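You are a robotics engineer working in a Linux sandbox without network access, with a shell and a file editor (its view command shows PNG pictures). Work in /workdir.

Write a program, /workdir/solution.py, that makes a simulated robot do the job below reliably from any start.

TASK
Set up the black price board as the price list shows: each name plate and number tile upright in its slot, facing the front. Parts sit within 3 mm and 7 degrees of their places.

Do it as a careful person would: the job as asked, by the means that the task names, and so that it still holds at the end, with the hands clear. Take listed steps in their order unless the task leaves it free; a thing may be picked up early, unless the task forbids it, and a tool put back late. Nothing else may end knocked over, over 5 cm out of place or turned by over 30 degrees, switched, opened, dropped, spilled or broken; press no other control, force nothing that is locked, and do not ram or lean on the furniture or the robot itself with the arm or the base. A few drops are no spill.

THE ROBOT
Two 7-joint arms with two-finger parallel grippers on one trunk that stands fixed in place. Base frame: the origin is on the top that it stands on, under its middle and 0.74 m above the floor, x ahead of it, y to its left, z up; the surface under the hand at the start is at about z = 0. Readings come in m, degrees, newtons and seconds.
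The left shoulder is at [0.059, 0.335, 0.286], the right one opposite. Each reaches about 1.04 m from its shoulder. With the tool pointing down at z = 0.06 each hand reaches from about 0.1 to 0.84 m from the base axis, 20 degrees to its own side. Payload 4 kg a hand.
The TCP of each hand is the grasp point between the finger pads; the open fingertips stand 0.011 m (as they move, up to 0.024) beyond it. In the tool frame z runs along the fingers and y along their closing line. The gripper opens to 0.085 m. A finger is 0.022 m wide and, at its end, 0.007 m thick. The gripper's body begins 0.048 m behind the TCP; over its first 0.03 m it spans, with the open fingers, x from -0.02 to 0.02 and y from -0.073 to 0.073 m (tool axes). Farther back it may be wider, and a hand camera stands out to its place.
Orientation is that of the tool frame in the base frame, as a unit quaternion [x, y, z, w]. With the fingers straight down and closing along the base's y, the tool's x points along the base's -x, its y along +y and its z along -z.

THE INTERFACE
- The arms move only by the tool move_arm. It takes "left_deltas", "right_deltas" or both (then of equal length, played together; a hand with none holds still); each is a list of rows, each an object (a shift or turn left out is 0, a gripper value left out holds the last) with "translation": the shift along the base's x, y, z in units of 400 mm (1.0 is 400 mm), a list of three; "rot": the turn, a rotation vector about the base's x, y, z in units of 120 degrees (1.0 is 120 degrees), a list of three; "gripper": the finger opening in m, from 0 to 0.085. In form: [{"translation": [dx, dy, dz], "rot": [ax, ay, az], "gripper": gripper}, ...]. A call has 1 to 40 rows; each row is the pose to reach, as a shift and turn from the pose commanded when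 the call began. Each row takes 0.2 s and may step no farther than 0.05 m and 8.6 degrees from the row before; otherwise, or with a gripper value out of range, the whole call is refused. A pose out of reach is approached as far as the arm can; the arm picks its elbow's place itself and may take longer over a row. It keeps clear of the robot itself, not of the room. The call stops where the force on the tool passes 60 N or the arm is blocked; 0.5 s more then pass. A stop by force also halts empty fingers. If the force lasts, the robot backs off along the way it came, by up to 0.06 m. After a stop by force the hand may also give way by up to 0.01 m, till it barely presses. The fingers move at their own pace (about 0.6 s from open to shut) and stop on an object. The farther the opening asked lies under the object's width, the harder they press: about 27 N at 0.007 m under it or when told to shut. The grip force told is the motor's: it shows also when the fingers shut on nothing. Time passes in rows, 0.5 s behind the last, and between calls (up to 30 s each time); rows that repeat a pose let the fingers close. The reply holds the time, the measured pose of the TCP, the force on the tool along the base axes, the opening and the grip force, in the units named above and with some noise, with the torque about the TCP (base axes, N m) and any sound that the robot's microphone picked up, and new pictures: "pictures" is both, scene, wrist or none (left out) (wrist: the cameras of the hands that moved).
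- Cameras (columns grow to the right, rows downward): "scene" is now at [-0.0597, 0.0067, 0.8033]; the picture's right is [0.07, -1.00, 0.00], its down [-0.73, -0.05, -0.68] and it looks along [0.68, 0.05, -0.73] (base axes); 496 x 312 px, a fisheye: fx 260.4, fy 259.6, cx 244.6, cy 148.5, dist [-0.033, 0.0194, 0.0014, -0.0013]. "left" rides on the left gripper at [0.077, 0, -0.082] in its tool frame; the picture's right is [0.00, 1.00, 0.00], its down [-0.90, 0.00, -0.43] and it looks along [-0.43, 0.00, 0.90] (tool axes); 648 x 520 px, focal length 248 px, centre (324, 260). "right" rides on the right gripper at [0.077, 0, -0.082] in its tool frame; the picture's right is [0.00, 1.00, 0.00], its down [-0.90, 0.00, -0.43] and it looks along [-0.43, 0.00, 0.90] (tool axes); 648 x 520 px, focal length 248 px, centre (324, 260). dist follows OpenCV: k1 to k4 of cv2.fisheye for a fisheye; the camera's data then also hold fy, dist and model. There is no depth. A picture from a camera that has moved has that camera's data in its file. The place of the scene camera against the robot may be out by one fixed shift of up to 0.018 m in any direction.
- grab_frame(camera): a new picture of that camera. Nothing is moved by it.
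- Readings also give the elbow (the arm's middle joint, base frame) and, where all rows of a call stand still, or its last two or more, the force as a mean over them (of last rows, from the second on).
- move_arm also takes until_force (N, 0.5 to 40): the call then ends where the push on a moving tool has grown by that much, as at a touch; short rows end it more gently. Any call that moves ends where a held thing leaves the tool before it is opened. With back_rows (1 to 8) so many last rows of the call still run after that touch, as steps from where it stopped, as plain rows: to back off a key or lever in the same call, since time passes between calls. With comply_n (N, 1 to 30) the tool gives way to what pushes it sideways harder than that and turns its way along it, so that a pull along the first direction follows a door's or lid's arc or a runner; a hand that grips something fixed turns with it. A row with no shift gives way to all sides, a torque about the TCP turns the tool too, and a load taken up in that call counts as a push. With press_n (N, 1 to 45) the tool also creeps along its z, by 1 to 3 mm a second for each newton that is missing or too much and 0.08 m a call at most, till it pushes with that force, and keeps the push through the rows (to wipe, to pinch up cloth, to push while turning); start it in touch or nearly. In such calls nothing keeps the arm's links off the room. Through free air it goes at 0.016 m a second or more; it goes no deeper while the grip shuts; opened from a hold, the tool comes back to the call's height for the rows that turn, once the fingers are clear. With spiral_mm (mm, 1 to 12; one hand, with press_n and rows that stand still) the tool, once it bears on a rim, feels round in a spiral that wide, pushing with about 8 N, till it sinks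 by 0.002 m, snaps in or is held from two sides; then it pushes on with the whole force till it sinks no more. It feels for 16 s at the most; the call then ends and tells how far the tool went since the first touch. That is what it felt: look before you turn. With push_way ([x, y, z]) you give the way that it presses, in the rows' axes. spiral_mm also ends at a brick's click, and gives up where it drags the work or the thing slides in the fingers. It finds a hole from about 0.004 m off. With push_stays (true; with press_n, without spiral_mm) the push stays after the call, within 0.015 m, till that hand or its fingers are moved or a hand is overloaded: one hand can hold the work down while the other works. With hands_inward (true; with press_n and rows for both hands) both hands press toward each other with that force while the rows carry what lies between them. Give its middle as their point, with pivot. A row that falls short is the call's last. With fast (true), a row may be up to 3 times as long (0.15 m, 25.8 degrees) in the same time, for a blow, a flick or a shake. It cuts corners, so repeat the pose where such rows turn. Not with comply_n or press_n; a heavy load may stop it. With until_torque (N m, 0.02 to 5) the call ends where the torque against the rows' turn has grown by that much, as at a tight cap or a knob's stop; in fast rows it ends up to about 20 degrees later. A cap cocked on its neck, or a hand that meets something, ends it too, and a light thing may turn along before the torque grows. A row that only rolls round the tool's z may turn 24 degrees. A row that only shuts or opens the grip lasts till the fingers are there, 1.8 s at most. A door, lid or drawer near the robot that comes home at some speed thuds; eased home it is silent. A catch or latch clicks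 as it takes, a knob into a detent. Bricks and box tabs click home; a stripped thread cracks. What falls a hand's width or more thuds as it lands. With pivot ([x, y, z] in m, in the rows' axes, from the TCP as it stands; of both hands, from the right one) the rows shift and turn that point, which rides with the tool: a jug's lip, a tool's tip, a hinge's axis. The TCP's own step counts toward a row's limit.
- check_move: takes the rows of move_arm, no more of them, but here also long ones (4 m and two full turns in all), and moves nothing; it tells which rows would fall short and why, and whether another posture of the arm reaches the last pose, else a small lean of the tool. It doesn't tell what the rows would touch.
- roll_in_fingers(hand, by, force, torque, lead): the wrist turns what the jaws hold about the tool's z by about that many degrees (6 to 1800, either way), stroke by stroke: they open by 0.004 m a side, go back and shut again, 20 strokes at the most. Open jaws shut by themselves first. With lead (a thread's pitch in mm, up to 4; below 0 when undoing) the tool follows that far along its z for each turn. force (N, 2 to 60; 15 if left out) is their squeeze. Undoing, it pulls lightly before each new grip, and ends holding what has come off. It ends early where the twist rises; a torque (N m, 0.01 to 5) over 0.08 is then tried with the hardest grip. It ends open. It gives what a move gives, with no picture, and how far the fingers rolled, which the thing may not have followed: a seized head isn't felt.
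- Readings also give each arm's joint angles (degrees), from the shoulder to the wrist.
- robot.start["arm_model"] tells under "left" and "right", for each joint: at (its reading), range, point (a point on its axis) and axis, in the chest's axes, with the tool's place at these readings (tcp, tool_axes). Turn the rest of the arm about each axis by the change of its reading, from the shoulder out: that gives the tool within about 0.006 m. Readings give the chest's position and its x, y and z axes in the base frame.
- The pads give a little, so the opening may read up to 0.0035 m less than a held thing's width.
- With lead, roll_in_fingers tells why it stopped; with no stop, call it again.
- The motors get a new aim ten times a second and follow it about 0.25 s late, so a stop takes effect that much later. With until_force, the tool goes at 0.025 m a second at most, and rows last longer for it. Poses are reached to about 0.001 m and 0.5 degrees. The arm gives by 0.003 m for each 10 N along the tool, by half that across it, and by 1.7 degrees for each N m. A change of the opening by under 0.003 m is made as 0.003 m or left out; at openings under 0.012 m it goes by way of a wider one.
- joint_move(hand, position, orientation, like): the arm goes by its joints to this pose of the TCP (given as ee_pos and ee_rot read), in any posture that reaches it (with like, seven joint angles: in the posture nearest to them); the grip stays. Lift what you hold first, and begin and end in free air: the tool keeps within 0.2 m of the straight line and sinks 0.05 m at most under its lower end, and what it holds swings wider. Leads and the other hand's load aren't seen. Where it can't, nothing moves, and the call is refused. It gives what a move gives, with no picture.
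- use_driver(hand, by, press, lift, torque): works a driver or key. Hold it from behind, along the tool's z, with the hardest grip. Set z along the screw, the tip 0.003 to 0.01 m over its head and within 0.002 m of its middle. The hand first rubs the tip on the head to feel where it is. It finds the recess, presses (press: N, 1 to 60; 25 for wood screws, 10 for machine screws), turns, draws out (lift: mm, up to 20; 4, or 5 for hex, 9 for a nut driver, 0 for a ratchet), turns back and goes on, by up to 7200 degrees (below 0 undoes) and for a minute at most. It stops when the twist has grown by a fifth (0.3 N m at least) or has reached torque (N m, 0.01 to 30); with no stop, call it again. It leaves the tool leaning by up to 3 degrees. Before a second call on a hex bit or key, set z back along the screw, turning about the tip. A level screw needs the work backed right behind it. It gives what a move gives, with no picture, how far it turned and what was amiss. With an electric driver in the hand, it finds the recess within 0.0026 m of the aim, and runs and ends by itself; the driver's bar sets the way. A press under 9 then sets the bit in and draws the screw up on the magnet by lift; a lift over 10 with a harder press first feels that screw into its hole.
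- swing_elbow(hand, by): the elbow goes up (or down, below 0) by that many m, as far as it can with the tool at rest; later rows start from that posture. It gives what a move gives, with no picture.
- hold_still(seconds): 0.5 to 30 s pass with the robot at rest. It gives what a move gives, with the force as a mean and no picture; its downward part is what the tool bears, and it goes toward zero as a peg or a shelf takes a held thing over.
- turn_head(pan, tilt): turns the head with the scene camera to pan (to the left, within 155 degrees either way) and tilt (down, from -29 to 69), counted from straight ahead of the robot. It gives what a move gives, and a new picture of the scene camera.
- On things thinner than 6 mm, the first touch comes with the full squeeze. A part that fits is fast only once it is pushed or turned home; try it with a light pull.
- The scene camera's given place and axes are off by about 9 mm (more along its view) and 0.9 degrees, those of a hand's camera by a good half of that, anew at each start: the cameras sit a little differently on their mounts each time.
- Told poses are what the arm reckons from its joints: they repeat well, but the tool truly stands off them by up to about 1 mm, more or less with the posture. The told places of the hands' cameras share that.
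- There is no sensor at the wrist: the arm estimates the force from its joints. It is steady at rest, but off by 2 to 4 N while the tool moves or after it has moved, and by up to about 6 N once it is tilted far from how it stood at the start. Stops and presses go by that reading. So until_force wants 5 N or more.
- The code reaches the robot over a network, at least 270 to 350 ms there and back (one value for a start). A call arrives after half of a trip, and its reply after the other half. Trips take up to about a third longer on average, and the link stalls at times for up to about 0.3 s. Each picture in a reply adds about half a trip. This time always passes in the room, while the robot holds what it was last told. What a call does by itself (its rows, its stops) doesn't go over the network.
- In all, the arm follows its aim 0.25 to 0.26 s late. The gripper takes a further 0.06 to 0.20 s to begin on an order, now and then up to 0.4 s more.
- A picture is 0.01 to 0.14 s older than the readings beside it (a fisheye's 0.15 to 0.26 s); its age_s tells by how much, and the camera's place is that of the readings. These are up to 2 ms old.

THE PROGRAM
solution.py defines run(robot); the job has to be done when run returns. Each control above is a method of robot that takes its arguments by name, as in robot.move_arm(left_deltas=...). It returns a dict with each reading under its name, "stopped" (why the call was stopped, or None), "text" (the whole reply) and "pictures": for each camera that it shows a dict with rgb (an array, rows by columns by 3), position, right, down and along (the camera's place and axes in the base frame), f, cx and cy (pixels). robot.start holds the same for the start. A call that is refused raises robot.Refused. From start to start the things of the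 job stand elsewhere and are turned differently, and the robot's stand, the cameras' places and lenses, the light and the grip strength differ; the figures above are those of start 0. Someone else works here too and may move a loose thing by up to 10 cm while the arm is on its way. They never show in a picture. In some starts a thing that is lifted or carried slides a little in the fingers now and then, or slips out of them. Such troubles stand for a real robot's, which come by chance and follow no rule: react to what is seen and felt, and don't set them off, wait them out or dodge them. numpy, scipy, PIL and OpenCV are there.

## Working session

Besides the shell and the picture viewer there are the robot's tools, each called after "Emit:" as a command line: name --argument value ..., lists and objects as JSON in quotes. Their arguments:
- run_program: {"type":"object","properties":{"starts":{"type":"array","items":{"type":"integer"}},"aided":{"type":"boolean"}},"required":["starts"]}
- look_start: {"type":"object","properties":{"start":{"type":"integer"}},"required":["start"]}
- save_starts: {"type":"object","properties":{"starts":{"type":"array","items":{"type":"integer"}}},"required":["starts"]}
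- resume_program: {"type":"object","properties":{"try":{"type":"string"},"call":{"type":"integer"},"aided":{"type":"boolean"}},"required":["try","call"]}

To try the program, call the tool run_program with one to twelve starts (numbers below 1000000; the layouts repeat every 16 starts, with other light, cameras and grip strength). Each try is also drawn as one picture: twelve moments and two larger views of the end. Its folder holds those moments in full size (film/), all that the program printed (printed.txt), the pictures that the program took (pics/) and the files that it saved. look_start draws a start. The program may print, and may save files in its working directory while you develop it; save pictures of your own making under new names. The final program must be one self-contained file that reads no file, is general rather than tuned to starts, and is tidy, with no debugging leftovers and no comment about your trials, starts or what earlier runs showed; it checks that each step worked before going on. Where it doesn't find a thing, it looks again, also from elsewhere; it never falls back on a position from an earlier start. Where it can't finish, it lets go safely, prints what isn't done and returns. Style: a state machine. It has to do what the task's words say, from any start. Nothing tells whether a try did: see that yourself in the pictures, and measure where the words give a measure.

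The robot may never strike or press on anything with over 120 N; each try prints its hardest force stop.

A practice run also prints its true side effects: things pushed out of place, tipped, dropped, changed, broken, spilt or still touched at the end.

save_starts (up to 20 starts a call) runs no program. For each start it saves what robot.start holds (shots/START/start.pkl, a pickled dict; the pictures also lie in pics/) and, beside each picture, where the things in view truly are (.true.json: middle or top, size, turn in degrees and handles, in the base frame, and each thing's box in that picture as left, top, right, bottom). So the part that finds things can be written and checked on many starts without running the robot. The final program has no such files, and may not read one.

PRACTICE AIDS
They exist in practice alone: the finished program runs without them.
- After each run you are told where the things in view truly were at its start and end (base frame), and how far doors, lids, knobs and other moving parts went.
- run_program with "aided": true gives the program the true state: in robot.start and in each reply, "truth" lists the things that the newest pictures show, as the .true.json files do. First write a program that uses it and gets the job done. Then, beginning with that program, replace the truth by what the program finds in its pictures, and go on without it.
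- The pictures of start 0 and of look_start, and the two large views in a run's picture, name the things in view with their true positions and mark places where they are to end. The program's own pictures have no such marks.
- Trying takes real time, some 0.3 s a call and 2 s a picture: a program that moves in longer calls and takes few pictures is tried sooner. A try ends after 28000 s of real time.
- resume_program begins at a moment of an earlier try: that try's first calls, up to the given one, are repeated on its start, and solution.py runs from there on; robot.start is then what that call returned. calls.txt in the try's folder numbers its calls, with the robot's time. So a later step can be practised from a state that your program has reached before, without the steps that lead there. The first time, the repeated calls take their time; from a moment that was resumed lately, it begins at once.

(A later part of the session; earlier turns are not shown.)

Emit:
run_program --starts '[108,110,230,216,229,224,204,203,221,223,236,202]' --aided true

```text
start 108: the program ran to its end; ended at 886 s after 573 calls; force stops 0; side effects: none; picture: runs/032_start108/film.png
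truly, at the start (base frame, m): price board middle [0.221, -0.198, 0.062], turned -91.0 degrees; number zero tile middle [0.196, 0.214, 0.04], turned -100.0 degrees; number two tile middle [0.167, 0.054, 0.04], turned -100.0 degrees; number three tile middle [0.253, 0.203, 0.07], turned -100.0 degrees; number four tile middle [0.244, 0.15, 0.07], turned -100.0 degrees; number five tile middle [0.234, 0.097, 0.07], turned -100.0 degrees; number five tile middle [0.224, 0.044, 0.07], turned -100.0 degrees; number seven tile middle [0.301, 0.14, 0.1], turned -100.0 degrees; number eight tile middle [0.291, 0.087, 0.1], turned -100.0 degrees; number nine tile middle [0.281, 0.033, 0.1], turned -100.0 degrees; feta name plate middle [0.189, -0.524, 0.092], turned -70.0 degrees; gouda name plate middle [0.238, -0.507, 0.118], turned -70.0 degrees; price list middle [0.538, -0.093, 0.133], turned -94.0 degrees; calculator middle [0.558, -0.68, 0.01], turned -102.0 degrees; number six tile middle [0.31, 0.193, 0.1], turned -100.0 degrees; plate rack middle [0.165, -0.533, 0.051], turned -70.0 degrees
truly, at the end (base frame, m): price board middle [0.221, -0.198, 0.062], turned -91.0 degrees; number zero tile middle [0.161, -0.32, 0.04], turned -91.0 degrees; number two tile middle [0.22, -0.275, 0.07], turned -91.0 degrees; number three tile middle [0.162, -0.275, 0.04], turned -91.0 degrees; number four tile middle [0.278, -0.276, 0.1], turned -91.0 degrees; number five tile middle [0.219, -0.322, 0.07], turned -91.0 degrees; number five tile middle [0.163, -0.214, 0.04], turned -91.0 degrees; number seven tile middle [0.279, -0.216, 0.1], turned -91.0 degrees; number eight tile middle [0.221, -0.215, 0.07], turned -91.0 degrees; number nine tile middle [0.277, -0.323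, 0.1], turned -91.0 degrees; feta name plate middle [0.165, -0.099, 0.04], turned -91.0 degrees; gouda name plate middle [0.223, -0.1, 0.07], turned -91.0 degrees; brie name plate middle [0.281, -0.101, 0.1], turned -91.0 degrees; swiss name plate middle [0.14, -0.542, 0.066], turned -70.0 degrees; edam bar middle [0.243, 0.675, 0.038], turned -90.0 degrees; plate rack middle [0.165, -0.533, 0.051], turned -70.0 degrees
The board is set up as the list shows.

start 110: the program ran to its end; ended at 724 s after 308 calls; force stops 0; side effects: none; picture: runs/032_start110/film.png
truly, at the start (base frame, m): price board middle [0.36, -0.06, 0.062], turned -89.0 degrees; number zero tile middle [0.201, 0.333, 0.04], turned -72.0 degrees; number two tile middle [0.252, 0.179, 0.04], turned -72.0 degrees; number three tile middle [0.256, 0.351, 0.07], turned -72.0 degrees; number four tile middle [0.273, 0.3, 0.07], turned -72.0 degrees; number five tile middle [0.29, 0.248, 0.07], turned -72.0 degrees; number five tile middle [0.307, 0.197, 0.07], turned -72.0 degrees; number seven tile middle [0.328, 0.318, 0.1], turned -72.0 degrees; number eight tile middle [0.345, 0.266, 0.1], turned -72.0 degrees; number nine tile middle [0.362, 0.215, 0.1], turned -72.0 degrees; feta name plate middle [0.369, -0.392, 0.092], turned -102.0 degrees; gouda name plate middle [0.42, -0.402, 0.118], turned -102.0 degrees; brie name plate middle [0.268, -0.371, 0.04], turned -102.0 degrees; number six tile middle [0.312, 0.369, 0.1], turned -72.0 degrees; number rack middle [0.282, 0.274, 0.042], turned -72.0 degrees; price list middle [0.584, 0.003, 0.133], turned -89.0 degrees
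truly, at the end (base frame, m): price board middle [0.36, -0.06, 0.062], turned -89.0 degrees; number zero tile middle [0.304, -0.184, 0.04], turned -90.0 degrees; number two tile middle [0.361, -0.138, 0.07], turned -90.0 degrees; number three tile middle [0.303, -0.138, 0.04], turned -89.0 degrees; number four tile middle [0.419, -0.138, 0.1], turned -89.0 degrees; number five tile middle [0.361, -0.184, 0.07], turned -90.0 degrees; number five tile middle [0.303, -0.078, 0.04], turned -89.0 degrees; number seven tile middle [0.418, -0.078, 0.1], turned -90.0 degrees; number eight tile middle [0.36, -0.077, 0.07], turned -89.0 degrees; number nine tile middle [0.42, -0.184, 0.1], turned -89.0 degrees; feta name plate middle [0.301, 0.038, 0.04], turned -89.0 degrees; gouda name plate middle [0.359, 0.038, 0.07], turned -89.0 degrees; brie name plate middle [0.417, 0.039, 0.1], turned -89.0 degrees; edam bar middle [0.293, 0.825, 0.038], turned -90.0 degrees; number six tile middle [0.312, 0.369, 0.1], turned -72.0 degrees; cheddar bar middle [0.359, 0.825, 0.038], turned -90.0 degrees
The board is set up as the list shows.

start 230: the program ran to its end; ended at 800 s after 340 calls; force stops 0; side effects: none; picture: runs/032_start230/film.png
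truly, at the start (base frame, m): price board middle [0.328, -0.197, 0.062], turned -88.0 degrees; number zero tile middle [0.221, 0.217, 0.04], turned -72.0 degrees; number two tile middle [0.27, 0.063, 0.04], turned -72.0 degrees; number three tile middle [0.276, 0.235, 0.07], turned -72.0 degrees; number four tile middle [0.293, 0.183, 0.07], turned -72.0 degrees; number five tile middle [0.309, 0.132, 0.07], turned -72.0 degrees; number five tile middle [0.325, 0.081, 0.07], turned -72.0 degrees; number seven tile middle [0.348, 0.201, 0.1], turned -72.0 degrees; number eight tile middle [0.364, 0.15, 0.1], turned -72.0 degrees; number nine tile middle [0.381, 0.098, 0.1], turned -72.0 degrees; feta name plate middle [0.184, -0.518, 0.092], turned -65.0 degrees; gouda name plate middle [0.231, -0.496, 0.118], turned -65.0 degrees; brie name plate middle [0.09, -0.563, 0.04], turned -65.0 degrees; number six tile middle [0.332, 0.252, 0.1], turned -72.0 degrees; number rack middle [0.301, 0.158, 0.042], turned -72.0 degrees; number one tile middle [0.254, 0.114, 0.04], turned -72.0 degrees
truly, at the end (base frame, m): price board middle [0.328, -0.197, 0.062], turned -88.0 degrees; number zero tile middle [0.275, -0.322, 0.04], turned -89.0 degrees; number two tile middle [0.331, -0.275, 0.07], turned -89.0 degrees; number three tile middle [0.273, -0.276, 0.04], turned -89.0 degrees; number four tile middle [0.389, -0.272, 0.1], turned -88.0 degrees; number five tile middle [0.333, -0.32, 0.07], turned -88.0 degrees; number five tile middle [0.271, -0.216, 0.04], turned -88.0 degrees; number seven tile middle [0.387, -0.213, 0.1], turned -88.0 degrees; number eight tile middle [0.329, -0.215, 0.07], turned -88.0 degrees; number nine tile middle [0.391, -0.319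, 0.1], turned -88.0 degrees; feta name plate middle [0.267, -0.1, 0.04], turned -88.0 degrees; gouda name plate middle [0.325, -0.098, 0.07], turned -88.0 degrees; brie name plate middle [0.383, -0.097, 0.1], turned -88.0 degrees; swiss name plate middle [0.137, -0.541, 0.066], turned -65.0 degrees; edam bar middle [0.243, 0.675, 0.038], turned -90.0 degrees; cheddar bar middle [0.309, 0.675, 0.038], turned -90.0 degrees
The board is set up as the list shows.

start 216: the program ran to its end; ended at 988 s after 477 calls; force stops 0; side effects: none; picture: runs/032_start216/film.png
truly, at the start (base frame, m): price board middle [0.288, -0.21, 0.062], turned -99.0 degrees; number zero tile middle [0.17, 0.229, 0.04], turned -96.0 degrees; number two tile middle [0.154, 0.067, 0.04], turned -96.0 degrees; number three tile middle [0.227, 0.223, 0.07], turned -96.0 degrees; number four tile middle [0.222, 0.169, 0.07], turned -96.0 degrees; number five tile middle [0.217, 0.115, 0.07], turned -96.0 degrees; number five tile middle [0.212, 0.062, 0.07], turned -96.0 degrees; number seven tile middle [0.28, 0.164, 0.1], turned -96.0 degrees; number eight tile middle [0.275, 0.11, 0.1], turned -96.0 degrees; number nine tile middle [0.27, 0.056, 0.1], turned -96.0 degrees; feta name plate middle [0.206, -0.522, 0.092], turned -64.0 degrees; gouda name plate middle [0.253, -0.5, 0.118], turned -64.0 degrees; plate rack middle [0.183, -0.534, 0.051], turned -64.0 degrees; swiss name plate middle [0.159, -0.545, 0.066], turned -64.0 degrees; number six tile middle [0.285, 0.217, 0.1], turned -96.0 degrees; price list middle [0.542, -0.218, 0.133], turned -93.0 degrees
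truly, at the end (base frame, m): price board middle [0.288, -0.21, 0.062], turned -99.0 degrees; number zero tile middle [0.213, -0.324, 0.04], turned -99.0 degrees; number two tile middle [0.277, -0.287, 0.07], turned -99.0 degrees; number three tile middle [0.22, -0.279, 0.04], turned -99.0 degrees; number four tile middle [0.334, -0.296, 0.1], turned -99.0 degrees; number five tile middle [0.27, -0.332, 0.07], turned -99.0 degrees; number five tile middle [0.229, -0.219, 0.04], turned -99.0 degrees; number seven tile middle [0.343, -0.236, 0.1], turned -99.0 degrees; number eight tile middle [0.286, -0.228, 0.07], turned -99.0 degrees; number nine tile middle [0.328, -0.341, 0.1], turned -99.0 degrees; feta name plate middle [0.245, -0.105, 0.04], turned -99.0 degrees; gouda name plate middle [0.303, -0.113, 0.07], turned -99.0 degrees; brie name plate middle [0.36, -0.121, 0.1], turned -99.0 degrees; swiss name plate middle [0.159, -0.545, 0.066], turned -64.0 degrees; edam bar middle [0.243, 0.675, 0.038], turned -90.0 degrees; cheddar bar middle [0.309, 0.675, 0.038], turned -90.0 degrees
CARRY: the part has slipped out of the fingers
The board is set up as the list shows.

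start 229: the program ran to its end; ended at 690 s after 297 calls; force stops 0; side effects: none; picture: runs/032_start229/film.png
truly, at the start (base frame, m): price board middle [0.263, 0.122, 0.062], turned -91.0 degrees; number zero tile middle [0.354, 0.562, 0.04], turned -92.0 degrees; number two tile middle [0.349, 0.4, 0.04], turned -92.0 degrees; number three tile middle [0.412, 0.56, 0.07], turned -92.0 degrees; number four tile middle [0.41, 0.506, 0.07], turned -92.0 degrees; number five tile middle [0.409, 0.452, 0.07], turned -92.0 degrees; number five tile middle [0.407, 0.398, 0.07], turned -92.0 degrees; number seven tile middle [0.468, 0.504, 0.1], turned -92.0 degrees; number eight tile middle [0.467, 0.45, 0.1], turned -92.0 degrees; number nine tile middle [0.465, 0.397, 0.1], turned -92.0 degrees; feta name plate middle [0.236, -0.153, 0.092], turned -87.0 degrees; gouda name plate middle [0.288, -0.151, 0.118], turned -87.0 degrees; brie name plate middle [0.132, -0.159, 0.04], turned -87.0 degrees; number six tile middle [0.47, 0.558, 0.1], turned -92.0 degrees; number one tile middle [0.352, 0.508, 0.04], turned -92.0 degrees; number rack middle [0.41, 0.479, 0.042], turned -92.0 degrees
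truly, at the end (base frame, m): price board middle [0.263, 0.122, 0.062], turned -91.0 degrees; number zero tile middle [0.203, 0.0, 0.04], turned -92.0 degrees; number two tile middle [0.262, 0.044, 0.07], turned -91.0 degrees; number three tile middle [0.204, 0.045, 0.04], turned -92.0 degrees; number four tile middle [0.32, 0.044, 0.1], turned -91.0 degrees; number five tile middle [0.205, 0.105, 0.04], turned -91.0 degrees; number five tile middle [0.261, -0.001, 0.07], turned -92.0 degrees; number seven tile middle [0.321, 0.103, 0.1], turned -91.0 degrees; number eight tile middle [0.263, 0.104, 0.07], turned -91.0 degrees; number nine tile middle [0.319, -0.002, 0.1], turned -92.0 degrees; feta name plate middle [0.207, 0.221, 0.04], turned -91.0 degrees; gouda name plate middle [0.265, 0.22, 0.07], turned -91.0 degrees; brie name plate middle [0.323, 0.219, 0.1], turned -91.0 degrees; fondue pot middle [0.143, -0.788, 0.041], turned -180.0 degrees; number one tile middle [0.352, 0.508, 0.04], turned -92.0 degrees; number six tile middle [0.47, 0.558, 0.1], turned -92.0 degrees
The board is set up as the list shows.

start 224: the program ran to its end; ended at 651 s after 299 calls; force stops 0; side effects: none; picture: runs/032_start224/film.png
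truly, at the start (base frame, m): price board middle [0.347, -0.071, 0.062], turned -93.0 degrees; number zero tile middle [0.179, 0.314, 0.04], turned -58.0 degrees; number two tile middle [0.265, 0.177, 0.04], turned -58.0 degrees; number three tile middle [0.228, 0.345, 0.07], turned -58.0 degrees; number four tile middle [0.256, 0.299, 0.07], turned -58.0 degrees; number five tile middle [0.285, 0.253, 0.07], turned -58.0 degrees; number five tile middle [0.314, 0.208, 0.07], turned -58.0 degrees; number seven tile middle [0.306, 0.33, 0.1], turned -58.0 degrees; number eight tile middle [0.334, 0.284, 0.1], turned -58.0 degrees; number nine tile middle [0.363, 0.238, 0.1], turned -58.0 degrees; feta name plate middle [0.421, -0.387, 0.092], turned -90.0 degrees; gouda name plate middle [0.473, -0.387, 0.118], turned -90.0 degrees; brie name plate middle [0.317, -0.386, 0.04], turned -90.0 degrees; number six tile middle [0.277, 0.376, 0.1], turned -58.0 degrees; number rack middle [0.271, 0.276, 0.042], turned -58.0 degrees; number one tile middle [0.236, 0.222, 0.04], turned -58.0 degrees
truly, at the end (base frame, m): price board middle [0.347, -0.071, 0.062], turned -93.0 degrees; number zero tile middle [0.283, -0.191, 0.04], turned -92.0 degrees; number two tile middle [0.343, -0.149, 0.07], turned -93.0 degrees; number three tile middle [0.285, -0.146, 0.04], turned -93.0 degrees; number four tile middle [0.401, -0.151, 0.1], turned -93.0 degrees; number five tile middle [0.34, -0.194, 0.07], turned -92.0 degrees; number five tile middle [0.288, -0.086, 0.04], turned -92.0 degrees; number seven tile middle [0.404, -0.092, 0.1], turned -93.0 degrees; number eight tile middle [0.346, -0.088, 0.07], turned -93.0 degrees; number nine tile middle [0.398, -0.197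, 0.1], turned -92.0 degrees; feta name plate middle [0.294, 0.031, 0.04], turned -93.0 degrees; gouda name plate middle [0.352, 0.027, 0.07], turned -93.0 degrees; brie name plate middle [0.41, 0.024, 0.1], turned -93.0 degrees; number six tile middle [0.277, 0.376, 0.1], turned -58.0 degrees; cheddar bar middle [0.359, 0.825, 0.038], turned -90.0 degrees; swiss name plate middle [0.369, -0.387, 0.066], turned -90.0 degrees
The board is set up as the list shows.

start 204: the program ran to its end; ended at 881 s after 563 calls; force stops 0; side effects: none; picture: runs/032_start204/film.png
truly, at the start (base frame, m): price board middle [0.221, -0.198, 0.062], turned -91.0 degrees; number zero tile middle [0.196, 0.214, 0.04], turned -100.0 degrees; number two tile middle [0.167, 0.054, 0.04], turned -100.0 degrees; number three tile middle [0.253, 0.203, 0.07], turned -100.0 degrees; number four tile middle [0.244, 0.15, 0.07], turned -100.0 degrees; number five tile middle [0.234, 0.097, 0.07], turned -100.0 degrees; number five tile middle [0.224, 0.044, 0.07], turned -100.0 degrees; number seven tile middle [0.301, 0.14, 0.1], turned -100.0 degrees; number eight tile middle [0.291, 0.087, 0.1], turned -100.0 degrees; number nine tile middle [0.281, 0.033, 0.1], turned -100.0 degrees; gouda name plate middle [0.238, -0.507, 0.118], turned -70.0 degrees; price list middle [0.538, -0.093, 0.133], turned -94.0 degrees; calculator middle [0.558, -0.68, 0.01], turned -102.0 degrees; number six tile middle [0.31, 0.193, 0.1], turned -100.0 degrees; plate rack middle [0.165, -0.533, 0.051], turned -70.0 degrees; number rack middle [0.239, 0.123, 0.042], turned -100.0 degrees
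truly, at the end (base frame, m): price board middle [0.22, -0.197, 0.062], turned -91.0 degrees; number zero tile middle [0.16, -0.32, 0.04], turned -91.0 degrees; number two tile middle [0.219, -0.275, 0.07], turned -91.0 degrees; number three tile middle [0.161, -0.274, 0.04], turned -91.0 degrees; number four tile middle [0.277, -0.276, 0.1], turned -91.0 degrees; number five tile middle [0.162, -0.213, 0.04], turned -91.0 degrees; number five tile middle [0.217, -0.322, 0.07], turned -91.0 degrees; number seven tile middle [0.278, -0.216, 0.1], turned -91.0 degrees; number eight tile middle [0.22, -0.215, 0.07], turned -91.0 degrees; number nine tile middle [0.275, -0.322, 0.1], turned -91.0 degrees; feta name plate middle [0.165, -0.098, 0.04], turned -91.0 degrees; gouda name plate middle [0.223, -0.099, 0.07], turned -91.0 degrees; brie name plate middle [0.28, -0.101, 0.1], turned -91.0 degrees; swiss name plate middle [0.14, -0.542, 0.066], turned -70.0 degrees; edam bar middle [0.243, 0.675, 0.038], turned -90.0 degrees; plate rack middle [0.165, -0.533, 0.051], turned -70.0 degrees
The board is set up as the list shows.

start 203: the program ran to its end; ended at 670 s after 282 calls; force stops 0; side effects: none; picture: runs/032_start203/film.png
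truly, at the start (base frame, m): price board middle [0.248, -0.133, 0.062], turned 2.0 degrees; number zero tile middle [0.274, 0.242, 0.04], turned -100.0 degrees; number two tile middle [0.246, 0.082, 0.04], turned -100.0 degrees; number three tile middle [0.331, 0.232, 0.07], turned -100.0 degrees; number four tile middle [0.321, 0.179, 0.07], turned -100.0 degrees; number five tile middle [0.312, 0.126, 0.07], turned -100.0 degrees; number five tile middle [0.303, 0.072, 0.07], turned -100.0 degrees; number seven tile middle [0.379, 0.169, 0.1], turned -100.0 degrees; number eight tile middle [0.369, 0.116, 0.1], turned -100.0 degrees; number nine tile middle [0.36, 0.062, 0.1], turned -100.0 degrees; feta name plate middle [0.384, -0.356, 0.092], turned -83.0 degrees; gouda name plate middle [0.436, -0.35, 0.118], turned -83.0 degrees; brie name plate middle [0.281, -0.369, 0.04], turned -83.0 degrees; swiss name plate middle [0.333, -0.363, 0.066], turned -83.0 degrees; plate rack middle [0.359, -0.36, 0.051], turned -83.0 degrees; number six tile middle [0.388, 0.222, 0.1], turned -100.0 degrees
truly, at the end (base frame, m): price board middle [0.248, -0.133, 0.062], turned 2.0 degrees; number zero tile middle [0.374, -0.185, 0.04], turned 3.0 degrees; number two tile middle [0.326, -0.129, 0.07], turned 3.0 degrees; number three tile middle [0.328, -0.187, 0.04], turned 3.0 degrees; number four tile middle [0.323, -0.071, 0.1], turned 1.0 degrees; number five tile middle [0.371, -0.127, 0.07], turned 2.0 degrees; number five tile middle [0.268, -0.19, 0.04], turned 2.0 degrees; number seven tile middle [0.264, -0.074, 0.1], turned 3.0 degrees; number eight tile middle [0.266, -0.132, 0.07], turned 3.0 degrees; number nine tile middle [0.369, -0.069, 0.1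], turned 3.0 degrees; feta name plate middle [0.153, -0.195, 0.04], turned 3.0 degrees; gouda name plate middle [0.149, -0.137, 0.07], turned 2.0 degrees; brie name plate middle [0.148, -0.079, 0.1], turned 3.0 degrees; cheddar bar middle [0.359, 0.825, 0.038], turned -90.0 degrees; swiss name plate middle [0.333, -0.363, 0.066], turned -83.0 degrees
The board is set up as the list shows.

start 221: the program ran to its end; ended at 618 s after 275 calls; force stops 0; side effects: none; picture: runs/032_start221/film.png
truly, at the start (base frame, m): price board middle [0.317, -0.109, 0.062], turned -82.0 degrees; number zero tile middle [0.339, 0.318, 0.04], turned -94.0 degrees; number two tile middle [0.329, 0.156, 0.04], turned -94.0 degrees; number three tile middle [0.397, 0.314, 0.07], turned -94.0 degrees; number four tile middle [0.394, 0.26, 0.07], turned -94.0 degrees; number five tile middle [0.39, 0.206, 0.07], turned -94.0 degrees; number five tile middle [0.387, 0.153, 0.07], turned -94.0 degrees; number seven tile middle [0.452, 0.257, 0.1], turned -94.0 degrees; number eight tile middle [0.448, 0.203, 0.1], turned -94.0 degrees; number nine tile middle [0.445, 0.149, 0.1], turned -94.0 degrees; feta name plate middle [0.389, -0.423, 0.092], turned -94.0 degrees; gouda name plate middle [0.441, -0.426, 0.118], turned -94.0 degrees; brie name plate middle [0.285, -0.415, 0.04], turned -94.0 degrees; number six tile middle [0.455, 0.311, 0.1], turned -94.0 degrees; price list middle [0.602, -0.092, 0.133], turned -91.0 degrees; number rack middle [0.392, 0.233, 0.042], turned -94.0 degrees
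truly, at the end (base frame, m): price board middle [0.317, -0.109, 0.062], turned -82.0 degrees; number zero tile middle [0.278, -0.24, 0.04], turned -81.0 degrees; number two tile middle [0.328, -0.186, 0.07], turned -81.0 degrees; number three tile middle [0.271, -0.194, 0.04], turned -81.0 degrees; number four tile middle [0.386, -0.178, 0.1], turned -81.0 degrees; number five tile middle [0.335, -0.232, 0.07], turned -81.0 degrees; number five tile middle [0.263, -0.135, 0.04], turned -81.0 degrees; number seven tile middle [0.377, -0.118, 0.1], turned -81.0 degrees; number eight tile middle [0.32, -0.127, 0.07], turned -81.0 degrees; number nine tile middle [0.393, -0.223, 0.1], turned -81.0 degrees; feta name plate middle [0.246, -0.02, 0.04], turned -82.0 degrees; gouda name plate middle [0.303, -0.012, 0.07], turned -82.0 degrees; brie name plate middle [0.36, -0.003, 0.1], turned -82.0 degrees; edam bar middle [0.293, 0.775, 0.038], turned -90.0 degrees; cheddar bar middle [0.359, 0.775, 0.038], turned -90.0 degrees; swiss name plate middle [0.337, -0.419, 0.066], turned -94.0 degrees
The board is set up as the list shows.

start 223: the program ran to its end; ended at 690 s after 282 calls; force stops 0; side effects: none; picture: runs/032_start223/film.png
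truly, at the start (base frame, m): price board middle [0.351, -0.156, 0.062], turned -85.0 degrees; number zero tile middle [0.214, 0.276, 0.04], turned -97.0 degrees; number two tile middle [0.194, 0.115, 0.04], turned -97.0 degrees; number three tile middle [0.271, 0.269, 0.07], turned -97.0 degrees; number four tile middle [0.265, 0.215, 0.07], turned -97.0 degrees; number five tile middle [0.258, 0.162, 0.07], turned -97.0 degrees; number five tile middle [0.251, 0.108, 0.07], turned -97.0 degrees; number seven tile middle [0.322, 0.208, 0.1], turned -97.0 degrees; number eight tile middle [0.316, 0.154, 0.1], turned -97.0 degrees; number nine tile middle [0.309, 0.101, 0.1], turned -97.0 degrees; feta name plate middle [0.3, -0.485, 0.092], turned -99.0 degrees; gouda name plate middle [0.351, -0.493, 0.118], turned -99.0 degrees; brie name plate middle [0.197, -0.468, 0.04], turned -99.0 degrees; number six tile middle [0.329, 0.262, 0.1], turned -97.0 degrees; number rack middle [0.261, 0.188, 0.042], turned -97.0 degrees; number one tile middle [0.201, 0.169, 0.04], turned -97.0 degrees
truly, at the end (base frame, m): price board middle [0.35, -0.156, 0.062], turned -86.0 degrees; number zero tile middle [0.302, -0.283, 0.04], turned -86.0 degrees; number two tile middle [0.356, -0.234, 0.07], turned -86.0 degrees; number three tile middle [0.298, -0.238, 0.04], turned -85.0 degrees; number four tile middle [0.414, -0.229, 0.1], turned -85.0 degrees; number five tile middle [0.294, -0.178, 0.04], turned -86.0 degrees; number five tile middle [0.36, -0.28, 0.07], turned -85.0 degrees; number seven tile middle [0.409, -0.169, 0.1], turned -85.0 degrees; number eight tile middle [0.352, -0.174, 0.07], turned -85.0 degrees; number nine tile middle [0.417, -0.275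, 0.1], turned -85.0 degrees; feta name plate middle [0.285, -0.062, 0.04], turned -85.0 degrees; gouda name plate middle [0.343, -0.058, 0.07], turned -86.0 degrees; brie name plate middle [0.4, -0.054, 0.1], turned -85.0 degrees; swiss name plate middle [0.249, -0.477, 0.066], turned -99.0 degrees; edam bar middle [0.293, 0.725, 0.038], turned -90.0 degrees; cheddar bar middle [0.359, 0.725, 0.038], turned -90.0 degrees
The board is set up as the list shows.

start 236: the program ran to its end; ended at 941 s after 592 calls; force stops 0; side effects: none; picture: runs/032_start236/film.png
truly, at the start (base frame, m): price board middle [0.221, -0.198, 0.062], turned -91.0 degrees; number zero tile middle [0.196, 0.214, 0.04], turned -100.0 degrees; number two tile middle [0.167, 0.054, 0.04], turned -100.0 degrees; number three tile middle [0.253, 0.203, 0.07], turned -100.0 degrees; number four tile middle [0.244, 0.15, 0.07], turned -100.0 degrees; number five tile middle [0.234, 0.097, 0.07], turned -100.0 degrees; number five tile middle [0.224, 0.044, 0.07], turned -100.0 degrees; number seven tile middle [0.301, 0.14, 0.1], turned -100.0 degrees; number eight tile middle [0.291, 0.087, 0.1], turned -100.0 degrees; number nine tile middle [0.281, 0.033, 0.1], turned -100.0 degrees; feta name plate middle [0.189, -0.524, 0.092], turned -70.0 degrees; gouda name plate middle [0.238, -0.507, 0.118], turned -70.0 degrees; brie name plate middle [0.092, -0.559, 0.04], turned -70.0 degrees; price list middle [0.538, -0.093, 0.133], turned -94.0 degrees; plate rack middle [0.165, -0.533, 0.051], turned -70.0 degrees; swiss name plate middle [0.14, -0.542, 0.066], turned -70.0 degrees
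truly, at the end (base frame, m): price board middle [0.221, -0.198, 0.062], turned -91.0 degrees; number zero tile middle [0.161, -0.32, 0.04], turned -91.0 degrees; number two tile middle [0.22, -0.276, 0.07], turned -90.0 degrees; number three tile middle [0.162, -0.274, 0.04], turned -90.0 degrees; number four tile middle [0.278, -0.277, 0.1], turned -90.0 degrees; number five tile middle [0.219, -0.321, 0.07], turned -90.0 degrees; number five tile middle [0.163, -0.215, 0.04], turned -90.0 degrees; number seven tile middle [0.279, -0.217, 0.1], turned -90.0 degrees; number eight tile middle [0.221, -0.215, 0.07], turned -90.0 degrees; number nine tile middle [0.277, -0.322, 0.1], turned -90.0 degrees; feta name plate middle [0.165, -0.099, 0.04], turned -91.0 degrees; gouda name plate middle [0.223, -0.099, 0.07], turned -91.0 degrees; brie name plate middle [0.281, -0.1, 0.1], turned -91.0 degrees; swiss name plate middle [0.14, -0.542, 0.066], turned -70.0 degrees; edam bar middle [0.243, 0.675, 0.038], turned -90.0 degrees; plate rack middle [0.165, -0.533, 0.051], turned -70.0 degrees
CARRY: the part has slipped out of the fingers
SHOW: the part has slipped out of the fingers
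The board is set up as the list shows.

start 202: the program ran to its end; ended at 869 s after 428 calls; force stops 0; side effects: none; picture: runs/032_start202/film.png
truly, at the start (base frame, m): price board middle [0.3, -0.165, 0.062], turned -94.0 degrees; number zero tile middle [0.138, 0.24, 0.04], turned -83.0 degrees; number two tile middle [0.159, 0.08, 0.04], turned -83.0 degrees; number three tile middle [0.196, 0.248, 0.07], turned -83.0 degrees; number four tile middle [0.203, 0.194, 0.07], turned -83.0 degrees; number five tile middle [0.209, 0.141, 0.07], turned -83.0 degrees; number five tile middle [0.216, 0.087, 0.07], turned -83.0 degrees; number seven tile middle [0.26, 0.201, 0.1], turned -83.0 degrees; number eight tile middle [0.267, 0.148, 0.1], turned -83.0 degrees; number nine tile middle [0.274, 0.094, 0.1], turned -83.0 degrees; feta name plate middle [0.278, -0.444, 0.092], turned -91.0 degrees; gouda name plate middle [0.33, -0.445, 0.118], turned -91.0 degrees; brie name plate middle [0.174, -0.443, 0.04], turned -91.0 degrees; price list middle [0.575, -0.262, 0.133], turned -80.0 degrees; number six tile middle [0.254, 0.255, 0.1], turned -83.0 degrees; number rack middle [0.206, 0.167, 0.042], turned -83.0 degrees
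truly, at the end (base frame, m): price board middle [0.3, -0.165, 0.062], turned -94.0 degrees; number zero tile middle [0.235, -0.285, 0.04], turned -94.0 degrees; number two tile middle [0.296, -0.244, 0.07], turned -94.0 degrees; number three tile middle [0.238, -0.239, 0.04], turned -94.0 degrees; number four tile middle [0.354, -0.247, 0.1], turned -94.0 degrees; number five tile middle [0.242, -0.18, 0.04], turned -94.0 degrees; number five tile middle [0.293, -0.289, 0.07], turned -94.0 degrees; number seven tile middle [0.358, -0.187, 0.1], turned -94.0 degrees; number eight tile middle [0.3, -0.183, 0.07], turned -94.0 degrees; number nine tile middle [0.351, -0.293, 0.1], turned -94.0 degrees; feta name plate middle [0.249, -0.064, 0.04], turned -94.0 degrees; gouda name plate middle [0.307, -0.067, 0.07], turned -94.0 degrees; brie name plate middle [0.365, -0.071, 0.1], turned -94.0 degrees; edam bar middle [0.293, 0.725, 0.038], turned -90.0 degrees; swiss name plate middle [0.226, -0.444, 0.066], turned -91.0 degrees; cheddar bar middle [0.359, 0.725, 0.038], turned -90.0 degrees
The board is set up as the list shows.
```

```bash
cd /workdir/dev; ls; cat build.sh; awk 'length>120{print FILENAME": "FNR}' p1_vision.py p1b_stray.py p2_arm.py p2b_grips.py p3_job.py; wc -l p*.py; ls /workdir
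```

```text
__pycache__
base.py
build.sh
cal0.pkl
ed.py
geo.py
geo2.py
geo3.py
hand.pkl
hand3.pkl
layouts.pkl
lg.sh
lst.py
m.png
m0.png
m1.png
mont.py
p1_vision.py
p1b_stray.py
p2_arm.py
p2_old.py
p2b_grips.py
p3_job.py
p3_old.py
p8_data.py
p8_drop.py
p9_debug.py
poses.pkl
print.pkl
rect.py
rl.py
rp.py
sol.py
sol_027.py
t1.py
t2.py
t3.py
t31.py
t4.py
t5.py
t6.py
t_cal.py
t_d2.py
t_d3.py
t_d4.py
t_drop.py
t_f.py
t_find.py
t_find2.py
t_fk.py
t_fk2.py
t_gl.py
t_gl2.py
t_hand.py
t_hand2.py
t_hand3.py
t_hb.py
t_hold.py
t_look.py
t_plan.py
t_plan2.py
t_print.py
t_s.py
t_search.py
t_self.py
t_sight.py
t_slide.py
tab.py
x1.py
x10.py
x11.py
x12.py
x13.py
x14.py
x15.pkl
x15.py
x16.py
x17.py
x18.py
x19.py
x19_200.pkl
x2.py
x20.py
x3.py
x4.py
x5.py
x6.py
x7.py
x8.py
x9.py
#!/bin/sh
# build.sh [final | drop NP NT | first N]
cd /workdir/dev
cat p1_vision.py p1b_stray.py p2_arm.py p2b_grips.py p3_job.py > sol.py
case "$1" in
final) cp sol.py ../solution.py;;
drop) (cat sol.py p9_debug.py p8_drop.py; echo "_DROP, _NP, _NT = True, $2, $3") > ../solution.py;;
first) (cat sol.py p9_debug.py p8_drop.py; echo "_DROP, _NP = False, $2") > ../solution.py;;
*) cat sol.py p9_debug.py > ../solution.py;;
esac
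python3 -m py_compile ../solution.py && wc -l ../solution.py
   665 p1_vision.py
   103 p1b_stray.py
   215 p2_arm.py
   184 p2_old.py
    76 p2b_grips.py
   794 p3_job.py
   413 p3_old.py
    31 p8_data.py
    35 p8_drop.py
    97 p9_debug.py
  2613 total
__pycache__
dev
pics
runs
shots
solution.py
start0
```

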